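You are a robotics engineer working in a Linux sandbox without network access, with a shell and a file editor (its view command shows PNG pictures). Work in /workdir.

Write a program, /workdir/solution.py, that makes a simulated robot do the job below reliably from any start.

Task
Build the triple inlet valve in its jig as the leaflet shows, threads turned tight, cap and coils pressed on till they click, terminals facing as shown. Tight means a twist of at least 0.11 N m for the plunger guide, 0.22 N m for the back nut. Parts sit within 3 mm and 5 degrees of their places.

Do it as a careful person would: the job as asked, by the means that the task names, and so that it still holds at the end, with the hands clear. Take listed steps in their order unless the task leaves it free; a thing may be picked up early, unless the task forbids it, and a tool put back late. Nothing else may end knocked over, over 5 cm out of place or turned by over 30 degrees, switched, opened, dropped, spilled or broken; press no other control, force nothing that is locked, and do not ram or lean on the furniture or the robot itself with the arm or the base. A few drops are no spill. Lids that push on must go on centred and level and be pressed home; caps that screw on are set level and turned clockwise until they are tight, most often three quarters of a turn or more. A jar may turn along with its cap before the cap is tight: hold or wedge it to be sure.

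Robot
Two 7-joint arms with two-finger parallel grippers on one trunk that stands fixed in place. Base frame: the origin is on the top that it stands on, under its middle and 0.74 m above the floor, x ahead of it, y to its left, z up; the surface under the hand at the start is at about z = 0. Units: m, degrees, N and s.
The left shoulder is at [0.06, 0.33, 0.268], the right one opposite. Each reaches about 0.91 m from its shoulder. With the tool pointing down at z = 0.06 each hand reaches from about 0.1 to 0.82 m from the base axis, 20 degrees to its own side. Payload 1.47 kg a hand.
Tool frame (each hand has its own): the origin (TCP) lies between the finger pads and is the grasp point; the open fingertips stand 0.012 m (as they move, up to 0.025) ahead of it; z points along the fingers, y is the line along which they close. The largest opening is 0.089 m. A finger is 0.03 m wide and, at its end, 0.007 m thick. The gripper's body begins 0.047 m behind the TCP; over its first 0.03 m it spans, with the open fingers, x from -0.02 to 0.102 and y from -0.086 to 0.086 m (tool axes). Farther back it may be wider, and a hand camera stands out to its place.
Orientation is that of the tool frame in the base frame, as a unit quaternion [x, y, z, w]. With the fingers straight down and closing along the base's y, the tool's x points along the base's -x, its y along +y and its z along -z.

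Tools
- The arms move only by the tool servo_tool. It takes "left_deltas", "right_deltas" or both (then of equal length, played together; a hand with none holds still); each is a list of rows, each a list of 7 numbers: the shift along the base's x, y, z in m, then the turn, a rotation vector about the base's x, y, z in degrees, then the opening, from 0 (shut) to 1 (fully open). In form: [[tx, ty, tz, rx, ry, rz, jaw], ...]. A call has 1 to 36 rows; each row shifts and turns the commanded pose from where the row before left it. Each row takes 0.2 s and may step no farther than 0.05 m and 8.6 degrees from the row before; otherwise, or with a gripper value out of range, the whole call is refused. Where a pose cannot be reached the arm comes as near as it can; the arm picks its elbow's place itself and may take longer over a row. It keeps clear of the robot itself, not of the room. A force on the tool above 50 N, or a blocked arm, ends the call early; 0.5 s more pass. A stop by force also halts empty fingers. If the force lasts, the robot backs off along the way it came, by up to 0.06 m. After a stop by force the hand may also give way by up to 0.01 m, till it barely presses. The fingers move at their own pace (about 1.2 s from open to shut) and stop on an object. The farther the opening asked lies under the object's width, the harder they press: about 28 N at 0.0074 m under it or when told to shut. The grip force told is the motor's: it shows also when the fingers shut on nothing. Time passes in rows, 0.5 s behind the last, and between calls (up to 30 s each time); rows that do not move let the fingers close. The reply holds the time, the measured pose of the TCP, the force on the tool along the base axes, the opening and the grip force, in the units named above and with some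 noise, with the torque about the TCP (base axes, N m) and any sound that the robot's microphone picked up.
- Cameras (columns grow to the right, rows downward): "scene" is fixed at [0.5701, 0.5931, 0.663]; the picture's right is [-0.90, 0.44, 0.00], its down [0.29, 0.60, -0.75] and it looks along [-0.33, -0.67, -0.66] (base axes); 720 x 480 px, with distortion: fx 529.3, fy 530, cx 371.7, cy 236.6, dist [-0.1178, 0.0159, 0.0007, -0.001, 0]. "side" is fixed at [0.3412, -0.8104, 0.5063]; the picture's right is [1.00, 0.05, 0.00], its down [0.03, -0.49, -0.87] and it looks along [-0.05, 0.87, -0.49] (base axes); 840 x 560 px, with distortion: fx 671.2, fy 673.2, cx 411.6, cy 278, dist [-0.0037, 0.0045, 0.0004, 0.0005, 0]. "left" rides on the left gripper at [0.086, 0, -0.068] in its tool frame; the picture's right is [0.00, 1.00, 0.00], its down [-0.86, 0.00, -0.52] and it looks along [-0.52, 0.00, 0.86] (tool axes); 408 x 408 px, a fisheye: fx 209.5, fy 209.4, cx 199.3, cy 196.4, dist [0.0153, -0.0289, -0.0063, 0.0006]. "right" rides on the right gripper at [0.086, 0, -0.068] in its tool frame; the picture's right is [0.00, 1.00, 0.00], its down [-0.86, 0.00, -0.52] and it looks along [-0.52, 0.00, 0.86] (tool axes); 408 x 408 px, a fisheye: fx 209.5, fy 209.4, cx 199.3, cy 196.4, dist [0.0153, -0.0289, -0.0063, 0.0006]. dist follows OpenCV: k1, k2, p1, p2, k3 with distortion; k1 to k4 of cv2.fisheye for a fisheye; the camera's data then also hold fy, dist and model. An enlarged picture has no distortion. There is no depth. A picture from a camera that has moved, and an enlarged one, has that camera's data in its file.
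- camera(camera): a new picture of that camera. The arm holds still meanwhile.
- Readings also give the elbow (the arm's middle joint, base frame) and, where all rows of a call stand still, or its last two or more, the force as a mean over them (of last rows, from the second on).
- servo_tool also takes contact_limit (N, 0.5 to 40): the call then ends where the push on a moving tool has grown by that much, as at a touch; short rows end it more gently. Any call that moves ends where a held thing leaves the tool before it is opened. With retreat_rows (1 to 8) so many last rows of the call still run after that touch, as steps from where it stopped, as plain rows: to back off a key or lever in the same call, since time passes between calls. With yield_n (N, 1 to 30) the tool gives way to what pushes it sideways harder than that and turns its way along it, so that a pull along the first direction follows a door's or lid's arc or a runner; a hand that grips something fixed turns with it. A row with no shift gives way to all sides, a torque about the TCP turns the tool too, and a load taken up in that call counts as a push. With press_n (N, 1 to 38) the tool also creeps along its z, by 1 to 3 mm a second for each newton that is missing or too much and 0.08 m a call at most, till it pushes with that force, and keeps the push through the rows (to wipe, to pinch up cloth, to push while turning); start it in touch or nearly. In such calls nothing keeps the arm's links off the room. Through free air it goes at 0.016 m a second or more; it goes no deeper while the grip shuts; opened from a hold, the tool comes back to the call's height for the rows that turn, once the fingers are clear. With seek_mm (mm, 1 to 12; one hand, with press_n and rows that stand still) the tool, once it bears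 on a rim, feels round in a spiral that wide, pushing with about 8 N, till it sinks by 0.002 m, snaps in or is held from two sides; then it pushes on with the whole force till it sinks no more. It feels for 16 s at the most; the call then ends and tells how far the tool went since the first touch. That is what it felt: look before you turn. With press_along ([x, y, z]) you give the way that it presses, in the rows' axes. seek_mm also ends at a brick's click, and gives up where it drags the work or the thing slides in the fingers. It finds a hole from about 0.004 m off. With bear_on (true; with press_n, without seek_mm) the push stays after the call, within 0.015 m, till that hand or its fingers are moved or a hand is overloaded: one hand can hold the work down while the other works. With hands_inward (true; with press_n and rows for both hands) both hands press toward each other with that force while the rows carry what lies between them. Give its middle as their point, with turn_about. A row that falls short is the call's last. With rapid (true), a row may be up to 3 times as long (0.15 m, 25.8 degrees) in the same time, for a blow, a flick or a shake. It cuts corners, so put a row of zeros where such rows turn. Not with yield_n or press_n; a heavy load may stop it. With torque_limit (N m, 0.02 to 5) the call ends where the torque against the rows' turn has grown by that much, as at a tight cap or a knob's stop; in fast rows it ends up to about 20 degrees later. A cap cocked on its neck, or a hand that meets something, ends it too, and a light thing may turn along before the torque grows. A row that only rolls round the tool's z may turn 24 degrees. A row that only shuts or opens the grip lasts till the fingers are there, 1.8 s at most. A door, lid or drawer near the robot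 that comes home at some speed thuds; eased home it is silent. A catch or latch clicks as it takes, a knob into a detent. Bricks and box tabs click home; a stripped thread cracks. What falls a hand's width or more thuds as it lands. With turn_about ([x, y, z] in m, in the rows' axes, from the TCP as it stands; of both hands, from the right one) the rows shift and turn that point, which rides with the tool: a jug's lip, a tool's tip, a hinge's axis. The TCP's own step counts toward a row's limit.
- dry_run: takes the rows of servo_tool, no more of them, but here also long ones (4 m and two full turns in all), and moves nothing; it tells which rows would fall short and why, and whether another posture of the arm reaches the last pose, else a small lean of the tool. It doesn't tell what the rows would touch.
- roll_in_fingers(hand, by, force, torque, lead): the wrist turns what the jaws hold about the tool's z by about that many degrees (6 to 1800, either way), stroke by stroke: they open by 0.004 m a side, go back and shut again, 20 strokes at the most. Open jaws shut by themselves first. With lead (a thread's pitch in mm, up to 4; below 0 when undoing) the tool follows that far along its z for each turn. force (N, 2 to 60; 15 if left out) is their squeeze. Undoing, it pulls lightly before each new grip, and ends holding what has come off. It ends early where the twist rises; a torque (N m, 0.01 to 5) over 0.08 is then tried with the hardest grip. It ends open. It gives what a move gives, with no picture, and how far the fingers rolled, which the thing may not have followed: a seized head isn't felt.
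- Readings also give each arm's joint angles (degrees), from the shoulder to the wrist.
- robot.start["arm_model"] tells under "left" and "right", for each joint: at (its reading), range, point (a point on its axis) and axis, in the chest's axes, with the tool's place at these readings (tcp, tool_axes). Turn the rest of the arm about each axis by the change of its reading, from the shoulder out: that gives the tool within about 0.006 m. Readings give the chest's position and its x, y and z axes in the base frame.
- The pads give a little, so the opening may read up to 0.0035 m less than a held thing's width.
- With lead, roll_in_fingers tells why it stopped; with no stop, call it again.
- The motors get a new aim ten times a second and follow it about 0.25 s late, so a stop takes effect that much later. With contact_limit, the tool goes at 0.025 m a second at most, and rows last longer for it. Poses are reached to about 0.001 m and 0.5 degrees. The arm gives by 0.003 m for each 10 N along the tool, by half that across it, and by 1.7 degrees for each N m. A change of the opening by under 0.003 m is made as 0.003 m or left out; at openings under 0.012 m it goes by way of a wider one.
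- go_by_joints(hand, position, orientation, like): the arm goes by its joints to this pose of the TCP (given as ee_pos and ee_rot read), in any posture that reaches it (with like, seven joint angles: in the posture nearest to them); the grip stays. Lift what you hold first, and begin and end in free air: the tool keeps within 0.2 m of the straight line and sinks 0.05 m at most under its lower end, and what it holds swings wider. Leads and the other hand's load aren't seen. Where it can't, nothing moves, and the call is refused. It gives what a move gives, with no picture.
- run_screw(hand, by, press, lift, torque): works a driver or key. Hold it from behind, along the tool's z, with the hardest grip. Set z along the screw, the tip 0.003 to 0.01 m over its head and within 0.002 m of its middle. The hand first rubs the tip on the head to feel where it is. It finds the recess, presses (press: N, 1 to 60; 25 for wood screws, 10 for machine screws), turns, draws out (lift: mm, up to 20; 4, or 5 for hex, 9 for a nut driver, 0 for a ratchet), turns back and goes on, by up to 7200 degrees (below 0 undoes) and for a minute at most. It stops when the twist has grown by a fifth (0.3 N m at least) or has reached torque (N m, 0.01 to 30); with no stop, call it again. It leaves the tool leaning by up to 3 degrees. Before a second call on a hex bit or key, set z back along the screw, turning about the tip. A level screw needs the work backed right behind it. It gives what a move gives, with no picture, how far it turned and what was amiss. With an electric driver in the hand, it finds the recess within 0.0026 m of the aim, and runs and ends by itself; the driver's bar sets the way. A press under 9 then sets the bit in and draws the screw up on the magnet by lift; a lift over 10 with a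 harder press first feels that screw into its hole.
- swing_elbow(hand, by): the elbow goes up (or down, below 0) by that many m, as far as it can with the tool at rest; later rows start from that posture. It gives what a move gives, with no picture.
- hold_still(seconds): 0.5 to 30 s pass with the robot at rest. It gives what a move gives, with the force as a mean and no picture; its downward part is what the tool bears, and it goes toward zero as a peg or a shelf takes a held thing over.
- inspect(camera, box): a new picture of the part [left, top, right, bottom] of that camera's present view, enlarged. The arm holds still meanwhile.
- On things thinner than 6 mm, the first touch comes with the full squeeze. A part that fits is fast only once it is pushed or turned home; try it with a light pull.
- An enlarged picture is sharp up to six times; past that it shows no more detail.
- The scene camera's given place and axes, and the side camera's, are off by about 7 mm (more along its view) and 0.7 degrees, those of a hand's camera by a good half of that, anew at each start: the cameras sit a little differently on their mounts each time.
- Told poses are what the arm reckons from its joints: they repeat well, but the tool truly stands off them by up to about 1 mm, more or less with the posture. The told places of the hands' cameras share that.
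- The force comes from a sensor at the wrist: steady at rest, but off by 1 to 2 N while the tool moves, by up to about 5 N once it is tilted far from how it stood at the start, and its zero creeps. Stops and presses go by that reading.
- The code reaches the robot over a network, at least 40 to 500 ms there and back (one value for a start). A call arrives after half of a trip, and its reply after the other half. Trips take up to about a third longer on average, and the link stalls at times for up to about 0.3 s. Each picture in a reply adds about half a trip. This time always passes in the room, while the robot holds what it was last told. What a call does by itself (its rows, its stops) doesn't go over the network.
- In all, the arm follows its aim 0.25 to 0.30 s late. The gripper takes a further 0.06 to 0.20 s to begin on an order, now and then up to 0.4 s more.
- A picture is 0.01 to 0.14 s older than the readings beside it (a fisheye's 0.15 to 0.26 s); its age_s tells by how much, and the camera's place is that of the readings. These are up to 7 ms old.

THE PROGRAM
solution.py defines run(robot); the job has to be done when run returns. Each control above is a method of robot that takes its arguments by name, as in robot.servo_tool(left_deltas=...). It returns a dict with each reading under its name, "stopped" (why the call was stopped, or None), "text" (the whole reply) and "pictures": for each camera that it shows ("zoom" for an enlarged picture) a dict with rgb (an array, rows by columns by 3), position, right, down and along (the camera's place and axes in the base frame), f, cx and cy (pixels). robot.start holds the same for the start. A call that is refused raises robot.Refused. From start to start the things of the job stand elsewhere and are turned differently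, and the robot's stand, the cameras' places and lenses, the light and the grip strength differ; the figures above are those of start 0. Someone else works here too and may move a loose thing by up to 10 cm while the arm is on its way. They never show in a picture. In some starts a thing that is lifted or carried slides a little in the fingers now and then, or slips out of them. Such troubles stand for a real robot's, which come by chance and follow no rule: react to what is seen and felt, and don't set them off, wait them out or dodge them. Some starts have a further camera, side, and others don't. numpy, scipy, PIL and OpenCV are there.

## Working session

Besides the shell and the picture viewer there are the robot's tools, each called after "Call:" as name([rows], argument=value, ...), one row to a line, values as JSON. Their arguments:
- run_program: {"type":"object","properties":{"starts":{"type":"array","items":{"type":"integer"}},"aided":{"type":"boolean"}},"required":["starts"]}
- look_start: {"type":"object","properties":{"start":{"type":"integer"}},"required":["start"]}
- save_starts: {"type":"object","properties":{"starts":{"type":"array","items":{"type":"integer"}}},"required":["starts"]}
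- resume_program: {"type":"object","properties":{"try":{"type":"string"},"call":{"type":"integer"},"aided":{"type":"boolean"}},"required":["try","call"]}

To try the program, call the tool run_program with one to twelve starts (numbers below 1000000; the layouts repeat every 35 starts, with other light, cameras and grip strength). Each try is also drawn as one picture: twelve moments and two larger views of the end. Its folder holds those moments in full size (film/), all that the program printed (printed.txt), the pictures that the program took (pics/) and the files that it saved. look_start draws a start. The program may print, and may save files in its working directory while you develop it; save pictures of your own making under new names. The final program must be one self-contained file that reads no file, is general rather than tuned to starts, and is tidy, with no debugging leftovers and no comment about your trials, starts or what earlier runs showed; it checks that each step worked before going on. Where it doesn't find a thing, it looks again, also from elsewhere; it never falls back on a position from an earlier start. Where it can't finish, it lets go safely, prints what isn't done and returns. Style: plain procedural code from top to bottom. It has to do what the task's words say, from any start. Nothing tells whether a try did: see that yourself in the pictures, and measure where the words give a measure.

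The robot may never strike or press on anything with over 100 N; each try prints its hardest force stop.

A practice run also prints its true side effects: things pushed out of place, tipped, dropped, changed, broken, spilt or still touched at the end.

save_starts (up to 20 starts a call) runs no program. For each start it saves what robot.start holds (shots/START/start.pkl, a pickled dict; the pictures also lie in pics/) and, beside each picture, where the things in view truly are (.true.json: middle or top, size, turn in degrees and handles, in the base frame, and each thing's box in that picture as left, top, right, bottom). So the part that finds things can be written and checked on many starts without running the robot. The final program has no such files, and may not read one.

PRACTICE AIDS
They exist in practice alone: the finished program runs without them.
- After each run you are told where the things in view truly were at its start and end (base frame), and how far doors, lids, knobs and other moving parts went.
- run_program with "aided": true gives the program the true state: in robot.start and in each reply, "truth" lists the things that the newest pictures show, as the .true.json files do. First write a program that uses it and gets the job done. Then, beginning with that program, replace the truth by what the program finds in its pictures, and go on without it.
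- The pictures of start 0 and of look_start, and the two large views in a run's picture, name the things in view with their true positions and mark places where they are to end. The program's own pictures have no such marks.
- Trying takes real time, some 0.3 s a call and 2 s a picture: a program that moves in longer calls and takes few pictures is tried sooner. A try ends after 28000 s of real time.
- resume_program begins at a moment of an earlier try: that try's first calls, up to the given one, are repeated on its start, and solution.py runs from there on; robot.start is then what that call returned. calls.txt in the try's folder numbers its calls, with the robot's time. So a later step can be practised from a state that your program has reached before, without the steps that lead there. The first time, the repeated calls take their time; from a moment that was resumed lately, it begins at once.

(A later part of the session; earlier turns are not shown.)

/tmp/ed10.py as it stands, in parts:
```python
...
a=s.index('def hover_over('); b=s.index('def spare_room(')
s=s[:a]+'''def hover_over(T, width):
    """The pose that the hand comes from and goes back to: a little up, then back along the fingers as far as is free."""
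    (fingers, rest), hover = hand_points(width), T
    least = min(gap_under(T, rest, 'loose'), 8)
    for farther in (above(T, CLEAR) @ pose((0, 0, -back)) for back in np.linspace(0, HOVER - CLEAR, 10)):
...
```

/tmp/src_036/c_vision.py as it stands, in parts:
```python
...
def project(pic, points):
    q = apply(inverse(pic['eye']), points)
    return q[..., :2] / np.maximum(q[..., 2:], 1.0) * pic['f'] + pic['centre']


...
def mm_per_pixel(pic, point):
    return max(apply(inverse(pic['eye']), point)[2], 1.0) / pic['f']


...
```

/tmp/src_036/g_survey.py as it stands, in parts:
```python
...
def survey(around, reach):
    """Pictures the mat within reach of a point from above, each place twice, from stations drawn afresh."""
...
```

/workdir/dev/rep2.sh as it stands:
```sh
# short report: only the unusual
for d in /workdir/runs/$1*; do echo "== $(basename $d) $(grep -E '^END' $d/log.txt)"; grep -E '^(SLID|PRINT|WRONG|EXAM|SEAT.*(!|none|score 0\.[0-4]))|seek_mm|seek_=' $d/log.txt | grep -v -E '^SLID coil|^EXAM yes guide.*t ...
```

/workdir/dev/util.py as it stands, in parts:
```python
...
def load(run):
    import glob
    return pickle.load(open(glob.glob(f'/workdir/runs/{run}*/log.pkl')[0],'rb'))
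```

Call:
run_program(starts=[19,21,23,24,25,26,27,28], aided=true)

```text
start 19: the program ran to its end; ended at 1900 s after 1070 calls; force stops 0; side effects: none; picture: runs/036_start19/film.png
truly, at the start (base frame, m): triple valve body middle [0.259, -0.259, 0.031], turned 89.0 degrees; valve diaphragm middle [0.129, -0.052, 0.007], turned -57.0 degrees; valve plunger middle [0.45, -0.111, 0.015], turned 7.0 degrees; valve diaphragm middle [0.437, 0.046, 0.007], turned -143.0 degrees; valve plunger middle [0.206, -0.152, 0.015], turned 82.0 degrees; valve diaphragm middle [0.401, -0.116, 0.007], turned 171.0 degrees; valve plunger middle [0.368, -0.015, 0.015], turned 24.0 degrees; valve bracket middle [0.395, -0.444, 0.005], turned -51.0 degrees; flow limiter middle [0.262, -0.557, 0.006], turned -30.0 degrees; basket filter middle [0.128, -0.581, 0.012], turned 29.0 degrees; plunger guide middle [0.25, 0.099, 0.015], turned -158.0 degrees; valve coil middle [0.305, -0.477, 0.013], turned -115.0 degrees; plunger guide middle [0.064, -0.11, 0.015], turned -88.0 degrees; valve coil middle [0.341, -0.547, 0.013], turned 30.0 degrees; plunger guide middle [0.166, -0.248, 0.015], turned -85.0 degrees; valve coil middle [0.247, -0.395, 0.013], turned -30.0 degrees
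truly, at the end (base frame, m): triple valve body middle [0.383, -0.25, 0.039], turned -90.0 degrees; valve diaphragm middle [0.356, -0.249, 0.051], turned -54.0 degrees; valve plunger middle [0.356, -0.3, 0.065], turned -53.0 degrees; valve diaphragm middle [0.355, -0.2, 0.051], turned 176.0 degrees; valve plunger middle [0.356, -0.249, 0.065], turned 53.0 degrees; valve diaphragm middle [0.355, -0.3, 0.051], turned 139.0 degrees; valve plunger middle [0.355, -0.2, 0.065], turned 15.0 degrees; valve bracket middle [0.41, -0.25, 0.05], turned 89.0 degrees; flow limiter middle [0.411, -0.25, 0.05], turned 21.0 degrees; basket filter middle [0.411, -0.25, 0.067], turned 119.0 degrees; plunger guide middle [0.355, -0.2, 0.066], turned 81.0 degrees; valve coil middle [0.349, -0.25, 0.073], turned -90.0 degrees; plunger guide middle [0.355, -0.25, 0.066], turned -93.0 degrees; valve coil middle [0.349, -0.2, 0.073], turned -90.0 degrees; plunger guide middle [0.355, -0.3, 0.066], turned -121.0 degrees; valve coil middle [0.349, -0.3, 0.073], turned -90.0 degrees
The valve is built.

start 21: the program ran to its end; ended at 1949 s after 1196 calls; force stops 0; side effects: none; picture: runs/036_start21/film.png
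truly, at the start (base frame, m): triple valve body middle [0.265, 0.083, 0.031], turned -74.0 degrees; valve diaphragm middle [0.357, 0.545, 0.007], turned -138.0 degrees; valve plunger middle [0.144, 0.385, 0.015], turned 132.0 degrees; valve diaphragm middle [0.103, 0.036, 0.007], turned 91.0 degrees; valve plunger middle [0.157, 0.508, 0.015], turned -48.0 degrees; valve diaphragm middle [0.213, 0.219, 0.007], turned -177.0 degrees; valve plunger middle [0.48, 0.307, 0.015], turned -52.0 degrees; valve bracket middle [0.45, 0.016, 0.005], turned 74.0 degrees; flow limiter middle [0.288, -0.106, 0.006], turned -136.0 degrees; basket filter middle [0.38, -0.087, 0.012], turned 177.0 degrees; plunger guide middle [0.149, 0.268, 0.015], turned 40.0 degrees; valve coil middle [0.342, -0.154, 0.013], turned -39.0 degrees; plunger guide middle [0.384, 0.442, 0.015], turned -98.0 degrees; valve coil middle [0.174, -0.196, 0.013], turned -61.0 degrees; plunger guide middle [0.367, -0.002, 0.015], turned 139.0 degrees; valve coil middle [0.41, -0.247, 0.013], turned 18.0 degrees
truly, at the end (base frame, m): triple valve body middle [0.382, 0.15, 0.039], turned -91.0 degrees; valve diaphragm middle [0.356, 0.2, 0.051], turned 161.0 degrees; valve plunger middle [0.355, 0.15, 0.065], turned -139.0 degrees; valve diaphragm middle [0.355, 0.15, 0.051], turned 141.0 degrees; valve plunger middle [0.356, 0.2, 0.065], turned -123.0 degrees; valve diaphragm middle [0.354, 0.101, 0.051], turned 172.0 degrees; valve plunger middle [0.354, 0.101, 0.065], turned 54.0 degrees; valve bracket middle [0.41, 0.15, 0.049], turned 90.0 degrees; flow limiter middle [0.41, 0.149, 0.05], turned -107.0 degrees; basket filter middle [0.41, 0.149, 0.067], turned -129.0 degrees; plunger guide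 middle [0.355, 0.15, 0.066], turned 111.0 degrees; valve coil middle [0.348, 0.1, 0.073], turned -89.0 degrees; plunger guide middle [0.356, 0.2, 0.066], turned 111.0 degrees; valve coil middle [0.349, 0.15, 0.073], turned -90.0 degrees; plunger guide middle [0.355, 0.1, 0.066], turned -59.0 degrees; valve coil middle [0.349, 0.2, 0.073], turned -90.0 degrees
The valve is built.

start 23: the program ran to its end; ended at 934 s after 594 calls; force stops 0; side effects: none; picture: runs/036_start23/film.png
truly, at the start (base frame, m): triple valve body middle [0.247, 0.05, 0.031], turned 88.0 degrees; valve diaphragm middle [0.222, -0.1, 0.007], turned 60.0 degrees; valve plunger middle [0.354, 0.049, 0.021], turned -80.0 degrees; valve diaphragm middle [0.346, 0.38, 0.007], turned -118.0 degrees; valve plunger middle [0.378, 0.21, 0.015], turned -131.0 degrees; valve diaphragm middle [0.189, 0.408, 0.007], turned 26.0 degrees; valve plunger middle [0.441, 0.423, 0.015], turned -13.0 degrees; valve bracket middle [0.3, -0.109, 0.005], turned 20.0 degrees; flow limiter middle [0.344, 0.191, 0.006], turned 133.0 degrees; basket filter middle [0.177, -0.086, 0.012], turned 116.0 degrees; plunger guide middle [0.431, 0.266, 0.015], turned 69.0 degrees; valve coil middle [0.345, -0.202, 0.013], turned -17.0 degrees; plunger guide middle [0.057, 0.15, 0.015], turned -172.0 degrees; valve coil middle [0.209, 0.233, 0.013], turned -80.0 degrees; plunger guide middle [0.416, -0.077, 0.015], turned 124.0 degrees; valve coil middle [0.288, -0.269, 0.013], turned 101.0 degrees
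truly, at the end (base frame, m): triple valve body middle [0.455, -0.188, 0.031], turned 96.0 degrees; valve diaphragm middle [0.222, -0.1, 0.007], turned 60.0 degrees; valve plunger middle [0.352, 0.049, 0.021], turned -73.0 degrees; valve diaphragm middle [0.346, 0.38, 0.007], turned -118.0 degrees; valve plunger middle [0.378, 0.21, 0.015], turned -131.0 degrees; valve diaphragm middle [0.189, 0.408, 0.007], turned 26.0 degrees; valve bracket middle [0.3, -0.109, 0.005], turned 20.0 degrees; flow limiter middle [0.344, 0.191, 0.006], turned 133.0 degrees; basket filter middle [0.177, -0.086, 0.012], turned 116.0 degrees; plunger guide middle [0.431, 0.266, 0.015], turned 69.0 degrees; valve coil middle [0.345, -0.202, 0.013], turned -17.0 degrees; plunger guide middle [0.057, 0.15, 0.015], turned -172.0 degrees; valve coil middle [0.209, 0.233, 0.013], turned -80.0 degrees; plunger guide middle [0.416, -0.077, 0.015], turned 124.0 degrees; valve coil middle [0.288, -0.269, 0.013], turned 101.0 degrees; back nut middle [0.099, -0.109, 0.005], turned 92.0 degrees
CRASH   File "solution.py", line 1878, in take_step     if kind=='body': raise RuntimeError('ABORT body')                      ^^^^^^^^^^^^^^^^^^^^^^^^^^^^^^^^ RuntimeError: ABORT body

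start 24: the program ran to its end; ended at 2393 s after 1598 calls; force stops 0; side effects: none; picture: runs/036_start24/film.png
truly, at the start (base frame, m): triple valve body middle [0.254, 0.118, 0.031], turned -151.0 degrees; valve diaphragm middle [0.396, 0.204, 0.007], turned -41.0 degrees; valve plunger middle [0.466, 0.132, 0.015], turned 16.0 degrees; valve diaphragm middle [0.205, 0.254, 0.007], turned -14.0 degrees; valve plunger middle [0.268, 0.424, 0.015], turned -121.0 degrees; valve diaphragm middle [0.085, 0.095, 0.007], turned 65.0 degrees; valve plunger middle [0.26, 0.359, 0.015], turned -53.0 degrees; valve bracket middle [0.22, -0.019, 0.005], turned 88.0 degrees; flow limiter middle [0.131, -0.084, 0.006], turned -139.0 degrees; basket filter middle [0.462, -0.02, 0.012], turned 83.0 degrees; plunger guide middle [0.378, 0.32, 0.015], turned 15.0 degrees; valve coil middle [0.177, -0.336, 0.013], turned -165.0 degrees; plunger guide middle [0.085, 0.231, 0.015], turned 13.0 degrees; valve coil middle [0.31, -0.158, 0.013], turned 136.0 degrees; plunger guide middle [0.4, 0.406, 0.015], turned -80.0 degrees; valve coil middle [0.404, -0.35, 0.013], turned -170.0 degrees
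truly, at the end (base frame, m): triple valve body middle [0.382, 0.05, 0.039], turned -90.0 degrees; valve diaphragm middle [0.355, 0.0, 0.051], turned -62.0 degrees; valve plunger middle [0.355, 0.0, 0.065], turned -11.0 degrees; valve diaphragm middle [0.355, 0.05, 0.051], turned -38.0 degrees; valve plunger middle [0.355, 0.099, 0.065], turned -136.0 degrees; valve diaphragm middle [0.355, 0.1, 0.051], turned 73.0 degrees; valve plunger middle [0.355, 0.05, 0.065], turned -63.0 degrees; valve bracket middle [0.41, 0.05, 0.05], turned 90.0 degrees; flow limiter middle [0.41, 0.05, 0.05], turned -132.0 degrees; basket filter middle [0.41, 0.05, 0.067], turned 82.0 degrees; plunger guide middle [0.355, 0.0, 0.066], turned 55.0 degrees; valve coil middle [0.177, -0.336, 0.013], turned -165.0 degrees; plunger guide middle [0.355, 0.05, 0.066], turned -54.0 degrees; valve coil middle [0.348, 0.0, 0.075], turned -89.0 degrees; plunger guide middle [0.355, 0.1, 0.066], turned 81.0 degrees; valve coil middle [0.348, 0.1, 0.073], turned -89.0 degrees
The valve is built.

start 25: the program ran to its end; ended at 1815 s after 1187 calls; force stops 0; side effects: none; picture: runs/036_start25/film.png
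truly, at the start (base frame, m): triple valve body middle [0.219, -0.115, 0.031], turned 145.0 degrees; valve diaphragm middle [0.144, 0.046, 0.007], turned -145.0 degrees; valve plunger middle [0.384, 0.108, 0.015], turned -127.0 degrees; valve diaphragm middle [0.396, 0.162, 0.007], turned -62.0 degrees; valve plunger middle [0.336, 0.176, 0.015], turned 86.0 degrees; valve diaphragm middle [0.495, 0.124, 0.007], turned -34.0 degrees; valve plunger middle [0.226, 0.179, 0.015], turned 97.0 degrees; valve bracket middle [0.215, -0.315, 0.005], turned -85.0 degrees; flow limiter middle [0.339, -0.338, 0.006], turned -4.0 degrees; basket filter middle [0.157, -0.433, 0.012], turned 24.0 degrees; plunger guide middle [0.166, 0.108, 0.015], turned -85.0 degrees; valve coil middle [0.232, 0.005, 0.013], turned -129.0 degrees; plunger guide middle [0.197, 0.244, 0.015], turned 88.0 degrees; valve coil middle [0.433, -0.266, 0.013], turned -51.0 degrees; plunger guide middle [0.458, 0.045, 0.015], turned 171.0 degrees; valve coil middle [0.446, -0.178, 0.013], turned 114.0 degrees
truly, at the end (base frame, m): triple valve body middle [0.382, -0.05, 0.039], turned -90.0 degrees; valve diaphragm middle [0.355, 0.001, 0.051], turned -177.0 degrees; valve plunger middle [0.354, -0.099, 0.065], turned -155.0 degrees; valve diaphragm middle [0.355, -0.099, 0.051], turned -82.0 degrees; valve plunger middle [0.355, -0.049, 0.065], turned 53.0 degrees; valve diaphragm middle [0.355, -0.049, 0.051], turned -37.0 degrees; valve plunger middle [0.355, 0.001, 0.065], turned 67.0 degrees; valve bracket middle [0.41, -0.049, 0.05], turned -89.0 degrees; flow limiter middle [0.409, -0.049, 0.05], turned 84.0 degrees; basket filter middle [0.41, -0.05, 0.067], turned -55.0 degrees;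 plunger guide middle [0.354, -0.05, 0.066], turned 77.0 degrees; valve coil middle [0.348, -0.1, 0.073], turned -90.0 degrees; plunger guide middle [0.354, 0.0, 0.066], turned -77.0 degrees; valve coil middle [0.348, 0.0, 0.073], turned -91.0 degrees; plunger guide middle [0.355, -0.1, 0.066], turned 80.0 degrees; valve coil middle [0.348, -0.05, 0.073], turned -90.0 degrees
The valve is built.

start 26: the program ran to its end; ended at 2132 s after 1238 calls; force stops 0; side effects: none; picture: runs/036_start26/film.png
truly, at the start (base frame, m): triple valve body middle [0.122, 0.148, 0.031], turned 18.0 degrees; valve diaphragm middle [0.345, 0.387, 0.007], turned 92.0 degrees; valve plunger middle [0.537, 0.33, 0.015], turned 159.0 degrees; valve diaphragm middle [0.229, 0.279, 0.007], turned 43.0 degrees; valve plunger middle [0.384, 0.026, 0.015], turned 79.0 degrees; valve diaphragm middle [0.154, 0.464, 0.007], turned 14.0 degrees; valve plunger middle [0.335, 0.178, 0.021], turned -10.0 degrees; valve bracket middle [0.417, -0.038, 0.005], turned 30.0 degrees; flow limiter middle [0.296, -0.077, 0.006], turned -49.0 degrees; basket filter middle [0.304, -0.031, 0.012], turned 157.0 degrees; plunger guide middle [0.251, 0.591, 0.015], turned -73.0 degrees; valve coil middle [0.239, 0.103, 0.013], turned -91.0 degrees; plunger guide middle [0.31, 0.034, 0.015], turned -43.0 degrees; valve coil middle [0.513, -0.005, 0.013], turned -148.0 degrees; plunger guide middle [0.37, 0.449, 0.015], turned 21.0 degrees; valve coil middle [0.3, -0.181, 0.013], turned 166.0 degrees
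truly, at the end (base frame, m): triple valve body middle [0.382, 0.15, 0.039], turned -90.0 degrees; valve diaphragm middle [0.355, 0.15, 0.051], turned 24.0 degrees; valve plunger middle [0.355, 0.2, 0.065], turned 155.0 degrees; valve diaphragm middle [0.355, 0.1, 0.051], turned 30.0 degrees; valve plunger middle [0.355, 0.15, 0.065], turned 103.0 degrees; valve diaphragm middle [0.355, 0.2, 0.051], turned 9.0 degrees; valve plunger middle [0.355, 0.1, 0.065], turned -23.0 degrees; valve bracket middle [0.41, 0.15, 0.05], turned -88.0 degrees; flow limiter middle [0.41, 0.15, 0.05], turned -28.0 degrees; basket filter middle [0.41, 0.15, 0.067], turned -166.0 degrees; plunger guide middle [0.355, 0.2, 0.066], turned 79.0 degrees; valve coil middle [0.348, 0.1, 0.073], turned -90.0 degrees; plunger guide middle [0.355, 0.1, 0.066], turned -47.0 degrees; valve coil middle [0.348, 0.15, 0.073], turned -90.0 degrees; plunger guide middle [0.355, 0.15, 0.066], turned 4.0 degrees; valve coil middle [0.349, 0.2, 0.073], turned -90.0 degrees
The valve is built.

start 27: the program ran to its end; ended at 2838 s after 1451 calls; force stops 0; side effects: none; picture: runs/036_start27/film.png
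truly, at the start (base frame, m): triple valve body middle [0.183, 0.165, 0.031], turned -14.0 degrees; valve diaphragm middle [0.09, 0.463, 0.007], turned 148.0 degrees; valve plunger middle [0.324, 0.194, 0.021], turned 176.0 degrees; valve diaphragm middle [0.416, 0.48, 0.007], turned 49.0 degrees; valve plunger middle [0.397, 0.232, 0.015], turned 44.0 degrees; valve diaphragm middle [0.345, 0.016, 0.007], turned 17.0 degrees; valve plunger middle [0.343, 0.17, 0.021], turned -92.0 degrees; valve bracket middle [0.2, -0.016, 0.005], turned -158.0 degrees; flow limiter middle [0.311, -0.026, 0.006], turned 54.0 degrees; basket filter middle [0.401, -0.004, 0.012], turned -76.0 degrees; plunger guide middle [0.395, 0.372, 0.015], turned -175.0 degrees; valve coil middle [0.298, -0.202, 0.013], turned -168.0 degrees; plunger guide middle [0.379, 0.554, 0.015], turned -87.0 degrees; valve coil middle [0.112, -0.059, 0.013], turned 15.0 degrees; plunger guide middle [0.164, 0.301, 0.015], turned 77.0 degrees; valve coil middle [0.119, 0.028, 0.013], turned 9.0 degrees
truly, at the end (base frame, m): triple valve body middle [0.333, 0.15, 0.039], turned -90.0 degrees; valve diaphragm middle [0.305, 0.199, 0.051], turned 167.0 degrees; valve plunger middle [0.324, 0.194, 0.021], turned 176.0 degrees; valve diaphragm middle [0.305, 0.15, 0.051], turned -132.0 degrees; valve plunger middle [0.306, 0.1, 0.065], turned 43.0 degrees; valve diaphragm middle [0.306, 0.1, 0.051], turned 31.0 degrees; valve plunger middle [0.305, 0.15, 0.065], turned -47.0 degrees; valve bracket middle [0.36, 0.15, 0.05], turned -90.0 degrees; flow limiter middle [0.361, 0.15, 0.05], turned 56.0 degrees; basket filter middle [0.361, 0.15, 0.067], turned -43.0 degrees; plunger guide middle [0.305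, 0.15, 0.066], turned -165.0 degrees; valve coil middle [0.299, 0.2, 0.073], turned -89.0 degrees; plunger guide middle [0.305, 0.2, 0.066], turned -159.0 degrees; valve coil middle [0.299, 0.15, 0.073], turned -90.0 degrees; plunger guide middle [0.305, 0.1, 0.066], turned 163.0 degrees; valve coil middle [0.299, 0.1, 0.073], turned -91.0 degrees
The valve is built.

start 28: the program ran to its end; ended at 1921 s after 1050 calls; force stops 0; side effects: none; picture: runs/036_start28/film.png
truly, at the start (base frame, m): triple valve body middle [0.138, -0.153, 0.031], turned -3.0 degrees; valve diaphragm middle [0.347, 0.043, 0.007], turned 126.0 degrees; valve plunger middle [0.22, -0.003, 0.015], turned -24.0 degrees; valve diaphragm middle [0.269, -0.316, 0.007], turned -21.0 degrees; valve plunger middle [0.323, 0.131, 0.015], turned -72.0 degrees; valve diaphragm middle [0.148, -0.36, 0.007], turned -47.0 degrees; valve plunger middle [0.273, -0.226, 0.015], turned 168.0 degrees; valve bracket middle [0.4, -0.505, 0.005], turned -24.0 degrees; flow limiter middle [0.153, -0.538, 0.006], turned -172.0 degrees; basket filter middle [0.305, -0.487, 0.012], turned 150.0 degrees; plunger guide middle [0.157, -0.026, 0.015], turned 131.0 degrees; valve coil middle [0.315, -0.399, 0.013], turned -145.0 degrees; plunger guide middle [0.214, 0.073, 0.015], turned -61.0 degrees; valve coil middle [0.179, -0.296, 0.013], turned 108.0 degrees; plunger guide middle [0.379, 0.125, 0.015], turned -23.0 degrees; valve coil middle [0.425, -0.608, 0.013], turned 53.0 degrees
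truly, at the end (base frame, m): triple valve body middle [0.382, -0.25, 0.039], turned -90.0 degrees; valve diaphragm middle [0.355, -0.199, 0.051], turned 101.0 degrees; valve plunger middle [0.355, -0.249, 0.065], turned -70.0 degrees; valve diaphragm middle [0.355, -0.299, 0.051], turned -9.0 degrees; valve plunger middle [0.355, -0.199, 0.065], turned -102.0 degrees; valve diaphragm middle [0.355, -0.249, 0.051], turned 83.0 degrees; valve plunger middle [0.354, -0.299, 0.065], turned 132.0 degrees; valve bracket middle [0.411, -0.25, 0.05], turned 89.0 degrees; flow limiter middle [0.41, -0.249, 0.05], turned -97.0 degrees; basket filter middle [0.41, -0.249, 0.067], turned -165.0 degrees; plunger guide middle [0.355, -0.299, 0.066], turned -78.0 degrees; valve coil middle [0.348, -0.299, 0.073], turned -90.0 degrees; plunger guide middle [0.355, -0.249, 0.066], turned 123.0 degrees; valve coil middle [0.349, -0.249, 0.073], turned -90.0 degrees; plunger guide middle [0.355, -0.199, 0.066], turned 104.0 degrees; valve coil middle [0.349, -0.199, 0.073], turned -90.0 degrees
The valve is built.
```

```bash
cd /workdir; sh dev/rep2.sh 036 2600 | sed -E 's/seek@[0-9]+ ?//g'
```

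```text
== 036_start19 END t1900 cpu 166 mem 451
EXAM yes guide c763 [  64. -110.   15.] tilt 90 truth [  64. -110.   15.] 90 0.69 [0.52 0.14] 6s EXAM yes guide c894 [249.  99.  15.] tilt 90 truth [250.  99.  15.] 90 0.66 [0.47 0.1 ] 4s 

== 036_start21 END t1949 cpu 159 mem 443
c286 the fingers did not close on the nut. c319 survey2 10 nut EXAM yes nut c332 [143. -40.   5.] tilt 0 0.81 [0.64 0.42] 4s c661 the left hand did not arrive: stopped in row 5 (left hand): the held thing left the tool; the commanded pose is now the measured one. c684 survey3 10 plunger EXAM yes plunger c704 [181. 388.  15.] tilt 0 truth [181. 388.  15.] 0 0.75 [0.73 0.34] 3s SLID guide [-0.1 -0.2  1.2] [ 0.  -6.9 -0. ] 

== 036_start23 END t934 cpu 186 mem 550
EXAM no plunger c225 [330.  51.  10.] tilt 90 truth [354.  49.  21.] 0 0.48 [0.31 0.3 ] 4s EXAM no plunger c237 [328.  67.  10.] tilt 90 truth [354.  49.  21.] 0 0.52 [0.37 0.29] 4s c403 survey2 95 plunger c431 the body did not go into its place. SLID body [-0.7  0.  -1. ] [-0. -2.  0.] c468 the body did not go into its place. SLID body [-1.1  0.  -1.3] [ 0.  -3.7  0. ] c509 the body did not go into its place. SLID body [-1.3 -0.1 -0.5] [ 0.  -2.4 -0. ] c548 the body did not go into its place. SLID body [-0.2  0.1 -1.8] [ 0.   2.6 -0. ] c582 the body did not go into its place. SLID body [-0.4  0.1 -1. ] [-0.  -0.7  0. ] c594 CRASH   File "solution.py", line 1878, in take_step     if kind=='body': raise RuntimeError('ABORT body')                      ^^^^^^^^^^^^^^^^^^^^^^^^^^^^^^^^ RuntimeError: ABORT body  

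== 036_start24 END t2393 cpu 117 mem 454
SLID bracket [-1.2  0.1  1.3] [ 0.  -0.4  0. ] c565 the fingers did not close on the diaphragm. c596 survey2 10 diaphragm EXAM yes diaphragm c616 [ 29. 167.   6.] tilt 0 truth [ 29. 166.   7.] 0 0.80 [0.66 0.43] 4s SLID guide [-3.  -0.1  3.9] [-0.   1.4  0. ] c1141 the guide does not go home. c1315 the coil does not go home. c1357 the coil does not go home. c1399 the coil does not go home. c1441 the coil does not go home. c1483 the coil does not go home. c1485 SKIP coil c1525 the coil does not go home. 

== 036_start25 END t1815 cpu 118 mem 446
c388 the hand did not get down to the nut. 

== 036_start26 END t2132 cpu 165 mem 442
c458 the fingers did not close on the cap. c482 survey2 10 cap EXAM yes cap c494 [263. -46.   9.] tilt 0 0.85 [0.75 0.5 ] 3s EXAM yes plunger c683 [334. 178.  21.] tilt 0 truth [335. 178.  21.] 0 0.69 [0.56 0.37] 4s EXAM yes guide c908 [437. 337.  15.] tilt 90 truth [437. 337.  15.] 90 0.72 [0.56 0.13] 4s c1099 the coil did not come up. c1121 survey3 10 coil EXAM yes coil c1137 [515.  -6.  13.] tilt 0 truth [515.  -5.  13.] 0 0.74 [0.68 0.57] 6s 

== 036_start27 END t2838 cpu 268 mem 533
EXAM no plunger c240 [277. 125.  10.] tilt 90 truth [343. 170.  21.] 0 0.52 [0.36 0.32] 4s EXAM no plunger c247 [ 30. 389.  15.] tilt 0 truth [324. 194.  21.] 0 0.52 [] 0s c371 survey2 75 plunger EXAM yes plunger c385 [325. 194.  21.] tilt 0 truth [324. 194.  21.] 0 0.67 [0.57 0.39] 3s c771 NUDGE False c792 NUDGE False c792 no hand can get at the plunger. c862 NUDGE False c862 no hand can get at the plunger. c864 NUDGE False c864 no hand can get at the plunger. c866 NUDGE False c866 no hand can get at the plunger. c868 NUDGE False c868 no hand can get at the plunger. c870 NUDGE False c870 no hand can get at the plunger. c872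 SKIP plunger EXAM yes guide c1073 [301. -35.  15.] tilt 90 truth [300. -35.  15.] 90 0.68 [0.5 0.1] 7s EXAM yes guide c1116 [ 373. -111.   15.] tilt 90 truth [ 372. -111.   15.] 90 0.69 [0.51 0.1 ] 4s EXAM yes guide c1155 [204. -25.  15.] tilt 90 truth [204. -25.  15.] 90 0.71 [0.54 0.14] 6s 

== 036_start28 END t1921 cpu 150 mem 441
SLID body [-0.2 -0.2  0.8] [ 0.  -0.5 -0. ] SLID guide [-1.  -0.2  2.1] [ 0.   2.1 -0. ] 
```

```bash
cd /workdir; . dev/show.sh; sed -n 24,49p src/b_shapes.py; show 036_start24 1040 1160 175 | grep -E "SEAT|LOWER|PRINT|roll|conta|SLID|press" | cut -c1-175; echo; show 036_start24 1255 1318 175 | grep -E "SEAT|LOWER|PRINT|roll|conta|SLID|press"
```

```text
               (41.8, 9.5), (36.2, 9.5), (36.2, 0)]
NECK_OUTLINE = [(44, 9.4), (44, 12.8), (52.9, 12.5), (61.5, 12.6), (61.7, 9.45)]
SHAPES = {
    'jig': [block(GREY, (-39.7, 84.6), (-99.6, 99.6), (0, 5.7)), block(GREY, (-14.1, 14.1), (-68, 68), (6, 30)),
            rod(GREY, 6, 30, 12, INLET), rod(AIR, 6, 29.2, 4.4, INLET), rod(AIR, 29.2, 30, 5.2, INLET)]
           + [rod(AIR, 7, 30, 6.3, 0, y) for y in CUPS],
    'stand': [block(DARK, (-18, 18), (-60, 60), (0, 12))] + [rod(AIR, 2, 12, 4.5, 0, y) for y in (-40, 0, 40)],
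    'body': [lathe(LIGHT, CUP_OUTLINE, 0, y) for y in CUPS] + [rod(DARK, 35.7, 36.5, 2.85, 0, y) for y in CUPS]
            + [block(LIGHT, (-6.9, 6.9), (-50, 50), (23.3, 33)), block(LIGHT, (0, INLET), (-7.9, 7.9), (23.3, 33)),
               block(LIGHT, (INLET - 14.9, INLET + 14.9), (-14.9, 14.9), (22.5, 44)), rod(LIGHT, 0, 22.5, 4, INLET),
               lathe(LIGHT, NECK_OUTLINE, INLET)],
    'bracket': [block(BRASS, (-17.95, 17.95), (-39.95, 39.95), (7, 9)), block(BRASS, (-18, -16.1), (-40, 40), (0, 7)),
                block(BRASS, (16.1, 18), (-40, 40), (0, 7)), rod(AIR, 7, 9, 13.6),
                rod(AIR, 7, 9, 2.5, 0, -31), rod(AIR, 7, 9, 2.5, 0, 31)],
    'nut': [lathe(DARK, [(0, 14.7), (0, 18.7), (9.3, 18.7), (9.3, 13.5), (1.2, 13.5)])],
    'limiter': [lathe(GREEN, [(0, 0), (0, 8), (1.2, 9.1), (10, 9.1), (11, 8), (11, 0)]),
                rod(DARK, 10.5, 11.1, 4.5), rod(DARK, 0, 0.5, 4.5)],
    'filter': [lathe(LIGHT, [(0, 0), (0, 7.4), (2, 9), (14, 9), (14, 0)]),
               block(LIGHT, (-6.4, 6.4), (-1.5, 1.5), (14, 23))],
    'cap': [lathe(RED, [(0, 13), (0, 15.5), (17, 15.5), (18, 14.6), (18, 0), (16, 0), (16, 13)])],
    'diaphragm': [lathe(DARK, [(0, 0), (0, 8.2), (1.2, 9.05), (4.3, 9.05), (5.2, 8), (5.2, 0)]),
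                  lathe(LIGHT, [(5.2, 0), (5.2, 6.5), (13, 6.5), (12.8, 4.3), (6.8, 4.3), (6.8, 0)])],
    'plunger': [lathe(METAL, [(0, 0), (0, 3), (1, 4), (21, 4), (21, 0)]), rod(DARK, 1, 3.1, 4),
                lathe(GREY, [(21, 0), (21, 4), (22, 2.9), (22, 2.5), (29.6, 2.5), (29.6, 0)])],
    'guide': [lathe(GREY, [(0, 13.1), (0, 15.3), (16.3, 15.4), (18, 14.5), (18, 6.45), (45.8, 6.5), (47, 5.2),
                           (47, 0), (44, 0), (44, 4.5), (16, 4.5), (16, 6.8), (9, 6.8), (9, 12.5), (0.8, 12.4)])],
1051 t1512 servo r 12 conta=5 [426.0 -161.9 29.5] F 1 -0 1.8 w27.2 g0 j 38 45 43  
1063 t1533 servo r 6 conta=3 [415.9 -159.7 42.3] F 2 -0 2.3 w12.8 g20 j 76 65 -163 stopped in row 6 (right hand): TOUCH 
1075 t1549 servo r 12 conta=5 [415.6 -135.9 47.5] F 1 -0 1.2 w26.8 g0 j -4 30 2  
1086 t1562 servo r 15 conta=4 [355.8 52.0 101.0] F 0 -0 2.7 w12.8 g22 j -9 44 12 stopped in row 12 (right hand): TOUCH 
1087 t1566 servo r 3 press=9 seek_=3 [354.8 50.8 93.4] F 0 -1 2.0 w12.8 g23 j -10 42 12 the right tool went since the first touch: [-0.0013, -0.0018, -0.0063] stopped in row 3
LOWER guid right foot 39.0
SEAT guide right rise 6.5 score 0.72
1098 t1587 roll_ r 0 by=120 force=25 torqu=0.16 lead=2.0 [355.3 50.8 94.6] F 1 -0 1.3 w19.6 g0 j -5 42 70 fingers rolled: 120.0 strokes: 2 
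1100 t1599 roll_ r 0 by=120 force=25 torqu=0.16 lead=2.0 [356.0 50.5 93.9] F 1 -1 1.2 w19.6 g0 j -5 42 69 fingers rolled: 120.0 strokes: 2 
1102 t1611 roll_ r 0 by=120 force=25 torqu=0.16 lead=2.0 [356.8 50.1 93.0] F 0 -0 1.0 w20.0 g0 j -5 42 69 fingers rolled: 120.0 strokes: 2 
1104 t1622 roll_ r 0 by=120 force=25 torqu=0.16 lead=2.0 [355.9 50.3 92.5] F 1 -1 1.2 w19.6 g0 j -6 42 70 fingers rolled: 120.0 strokes: 2 
1106 t1634 roll_ r 0 by=120 force=25 torqu=0.16 lead=2.0 [356.7 50.0 92.1] F 1 -1 1.2 w20.0 g0 j -5 42 69 fingers rolled: 120.0 strokes: 2 
1108 t1646 roll_ r 0 by=120 force=25 torqu=0.16 lead=2.0 [355.7 50.7 92.1] F 1 -0 1.3 w20.4 g0 j -6 42 69 fingers rolled: 120.0 strokes: 2 
1110 t1662 roll_ r 0 by=120 force=25 torqu=0.16 lead=2.0 [355.5 50.1 89.6] F 1 -0 1.0 w20.0 g0 j -11 42 -35 fingers rolled: 2.0 strokes: 2 stopped: the twist at the wrist rose
SEAT guide right rise 2.3 score 0.72
1120 t1686 roll_ r 0 by=120 force=25 torqu=0.16 lead=2.0 [355.1 51.5 91.0] F 1 -1 1.1 w19.6 g0 j -12 42 -42 fingers rolled: 2.0 strokes: 2 stopped: the twist at the wrist rose
SEAT guide right rise 2.3 score 0.72
1130 t1711 roll_ r 0 by=120 force=25 torqu=0.16 lead=2.0 [355.3 51.0 91.2] F 1 -1 1.2 w19.6 g0 j -12 43 -42 fingers rolled: 2.0 strokes: 2 stopped: the twist at the wrist rose
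SEAT guide right rise 2.3 score 0.71
1140 t1736 roll_ r 0 by=120 force=25 torqu=0.16 lead=2.0 [355.3 51.2 91.8] F 0 -1 1.4 w19.6 g0 j -12 42 -43 fingers rolled: 1.0 strokes: 2 stopped: the twist at the wrist rose
PRINT c1141 Setback with the guide: the guide does not go home.
SEAT guide right rise 2.3 score 0.72
1152 t1763 roll_ r 0 by=120 force=25 torqu=0.16 lead=2.0 [355.5 49.7 91.5] F 1 -1 0.9 w19.6 g0 j -12 42 -42 fingers rolled: 1.0 strokes: 2 stopped: the twist at the wrist rose
SEAT guide right rise 2.3 score 0.72

1258 t1984 servo r 12 conta=5 [306.7 -162.6 35.2] F 0 -1 0.9 w45.2 g0 j 10 24 -20  
1269 t1998 servo r 13 conta=4 [357.3 1.1 123.6] F -0 -1 1.3 w30.8 g28 j -2 45 -131 stopped in row 3 (right hand): TOUCH 
1270 t2002 servo r 3 press=9 seek_=3 [356.3 0.8 96.9] F 0 -1 1.7 w30.8 g27 j -5 40 -129 the right tool went since the first touch: [-0.001, -0.0008, -0.0266] stopped in row 3 
LOWER coil right foot 54.9
1271 t2004 servo r 8 press=14 [356.5 1.2 96.7] F -4 -5 12.8 w30.8 g28 j -5 40 -129  
1272 t2006 servo r 8 press=24 [356.4 1.2 96.6] F -7 -9 21.9 w30.8 g27 j -5 40 -129  
1273 t2008 servo r 8 press=31 [356.1 0.7 95.6] F -10 -12 30.8 w30.8 g27 j -5 40 -129 heard: snap HEARD 'snap'
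SEAT coil right rise 3.1/0deg score 0.59
1284 t2021 servo r 7 conta=3 [358.0 1.0 113.5] F 0 -1 1.9 w17.2 g0 j -3 44 -130 stopped in row 6 (right hand): TOUCH 
SEAT coil right rise 2.9/0deg score 0.60
1294 t2032 servo r 7 conta=3 [357.1 0.5 113.5] F -0 -1 1.4 w17.6 g0 j -3 43 -130 stopped in row 6 (right hand): TOUCH 
SEAT coil right rise 2.7/0deg score 0.60
1304 t2044 servo r 7 conta=3 [357.6 0.6 113.4] F 0 -1 1.4 w17.6 g0 j -3 43 -131 stopped in row 6 (right hand): TOUCH 
SEAT coil right rise 2.9/0deg score 0.61
1314 t2055 servo r 7 conta=3 [357.5 0.8 113.5] F 0 -1 1.4 w17.6 g0 j -3 43 -130 stopped in row 6 (right hand): TOUCH 
PRINT c1315 Setback with the coil: the coil does not go home.
```

```bash
cd /workdir; ls runs/036_start23/cu_* | head -16 | sed 's/.*cu_//; s/.pkl//' | tr '\n' ' '; cat > /tmp/h.py <<'E'
exec(open('/workdir/dev/lib.py').read())
ims=[]
for run,at in (('036_start23',(354,49,30)),('036_start27',(324,194,25))):
    D=pickle.load(open(f'/workdir/runs/{run}/survey.pkl','rb')); pics=[p for p in D['pics'] if p['suits']==('large','small')]
    for p in pics[::3][:4]:
        c=project(p,np.array(at,float)); h=int(28/mm_per_pixel(p,np.array(at,float)))
        ims.append(cv2.resize(cv2.getRectSubPix(p['rgb'],(2*h,2*h),tuple(map(float,c))),(280,280),interpolation=cv2.INTER_CUBIC))
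cv2.imwrite('/workdir/dev/a.png',np.vstack([np.hstack(ims[k:k+4]) for k in range(0,len(ims),4)])[...,::-1])
E
python3 /tmp/h.py; sed -n 110,200p src/c_vision.py
```

```text
0159 0162 0165 0168 0171 0174 0177 0180 0183 0190 0193 0196 0201 0204 0207 0210     colours = cast(model, apply(inverse(T), eye), way @ T[:3, :3]).reshape(pixels.shape[:2])
    if model is MODELS['plunger'] and T[2, 2] < 0.5:  # steel looks grey where it faces up
        colours = np.select([colours == METAL, colours == GREY], [GREY, METAL], np.int64(colours))
    keep = ndimage.binary_dilation(colours > 0, iterations=2).ravel()
    depth = np.where(colours.ravel() > 0, norm(apply(T, model['middle']) - eye), (eye[2] + 3) / np.maximum(-way[:, 2], 0.1))
    keep &= unblocked(eye + way * depth[:, None], eye, blockers)
    return pixels.reshape(-1, 2)[keep], colours.ravel()[keep]


def colour_weights(colours):
    """Small patches of a colour count for more than their area."""
    weights = np.bincount(colours, minlength=1)[colours] ** -0.5
    return weights / (weights.sum() + 1e-9)


def agreement(model, T, small, blockers, shifts):
    """How well a reduced picture shows the model's edges and colours, with the model moved by each of the shifts."""
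    _, pixels, normals = seen_edges(model, T, small, blockers, 300)
    patches, colours = seen_colours(model, T, small, blockers)
    channels = np.r_[np.round(np.arctan2(normals[:, 1], normals[:, 0]) * 8 / np.pi).astype(int) % 8, 8 + colours]
    weights = np.r_[np.full(len(pixels), 0.5 / max(len(pixels), 1)), 0.5 * colour_weights(colours)].astype(np.float32)
    middle, maps = apply(T, model['middle']), small['maps']
    moved = np.float32(project(small, middle + shifts) - project(small, middle) + 1.5)
    u, v = (np.float32(np.r_[pixels, patches].T)[..., None] + moved.T[:, None]).astype(np.int32)
    return weights @ maps[channels[:, None], np.clip(v, 0, maps.shape[1] - 1), np.clip(u, 0, maps.shape[2] - 1)] / 255


def slide(model, T, smalls, reach, blockers):
    """Slides the posed model over the ground; gives the best score that the pictures agree on and the pose that has it."""
    step = max(model['radius'] / 26, min(model['radius'] / 13, reach / 6))
    along = step * np.arange(-int(reach / step), int(reach / step) + 1)
    shifts = np.stack(np.meshgrid(along, along, [0.0]), -1).reshape(-1, 3)
    scores = np.mean([agreement(model, T, small, hidden, shifts) for small, hidden in zip(smalls, blockers)], 0)
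    return scores.max(), shifted(T, shifts[scores.argmax()])


def edges_across(pic, pixels, normals, reach):
    """Along each normal: the offsets, in pixels, of the edges within reach and how clear they are."""
    smooth = cv2.GaussianBlur(pic['rgb'].astype(np.float32), (0, 0), 0.9)
    offsets = np.arange(-np.ceil(reach) - 2, np.ceil(reach) + 3)
    line = pixels[:, None] + offsets[:, None] * normals[:, None]
    profile = sum(cv2.remap(smooth, np.float32(line + side * normals[:, None, ::-1] * [-1, 1]), None,
                            cv2.INTER_LINEAR, borderMode=cv2.BORDER_REPLICATE) for side in (-1.5, 0, 1.5)) / 3
    slope = norm(profile[:, 2:] - profile[:, :-2], axis=-1) / 2
    before, here, after = slope[:, :-2], slope[:, 1:-1], slope[:, 2:]
    peak = (here > before) & (here >= after)
    exact = offsets[2:-2] + peak * 0.5 * (before - after) / np.minimum(before - 2 * here + after, -1e-6)
    contrast = np.maximum(here - 0.6, 0) / (profile[:, 2:-2].mean(-1) + 25)
    return exact, peak * np.tanh(contrast / 0.05)


def fit(model, T, pics, slack, blockers=None, axes=np.eye(3), start=1.5):
    """Draws the model's edges onto the pictures' edges. slack is how far the pose may be off along and
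    about the axes (0 holds it fast). Gives the pose, the share of edges found, and the matched points."""
    slack = np.array(slack, float)
    free, moved = slack > 0, np.zeros(6)
    for blur in (start, start / 2.5, 0.0):
        middle, views = apply(T, model['middle']), []
        for k, pic in enumerate(pics):
            points, pixels, normals = seen_edges(model, T, pic, blockers[k] if blockers else ())
            inside = in_frame(pic, pixels, 4)
            if inside.sum() >= 10:
                scale = mm_per_pixel(pic, middle)
                sigma = max(blur / scale, 0.2 / scale, 0.8)
                points, pixels, normals = points[inside], pixels[inside], normals[inside]
                views.append((pic, points, pixels, normals, sigma, *edges_across(pic, pixels, normals, 3 * sigma + 1)))
        if not views:
            return T, 0.0, []
        for _ in range(6):
            H, g, found, matches = np.zeros((6, 6)), np.zeros(6), [], []
            middle = apply(T, model['middle'])
            for pic, points, pixels, normals, sigma, offsets, clear in views:
                here = apply(T, points)
                now = project(pic, here)
                gaps = offsets - ((now - pixels) * normals).sum(1)[:, None]
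                votes = clear * np.exp(-0.5 * (gaps / sigma) ** 2)
                total = votes.sum(1)
                gap, weight = (votes * gaps).sum(1) / (total + 1e-9), total / (total + 0.3)
                pull = np.stack([((project(pic, here + 0.01 * e) - now) * normals).sum(1) * 100 for e in axes.T], 1)
                J = np.c_[pull, np.radians(np.cross((here - middle) @ axes, pull))]
                H += J.T @ (J * weight[:, None]) / sigma ** 2
                g += J.T @ (gap * weight) / sigma ** 2
                found.append(np.minimum(total, 1))
                matches.append((points, now + gap[:, None] * normals, normals, weight))
            prior, step = 10 / slack[free] ** 2, np.zeros(6)
            step[free] = np.linalg.solve(H[np.ix_(free, free)] + np.diag(prior), g[free] - prior * moved[free])
            moved += step
            spin = turn(*axes @ step[3:])
            T = pose(middle + axes @ step[:3] - spin @ middle, spin) @ T
    return T, np.concatenate(found).mean(), matches
```

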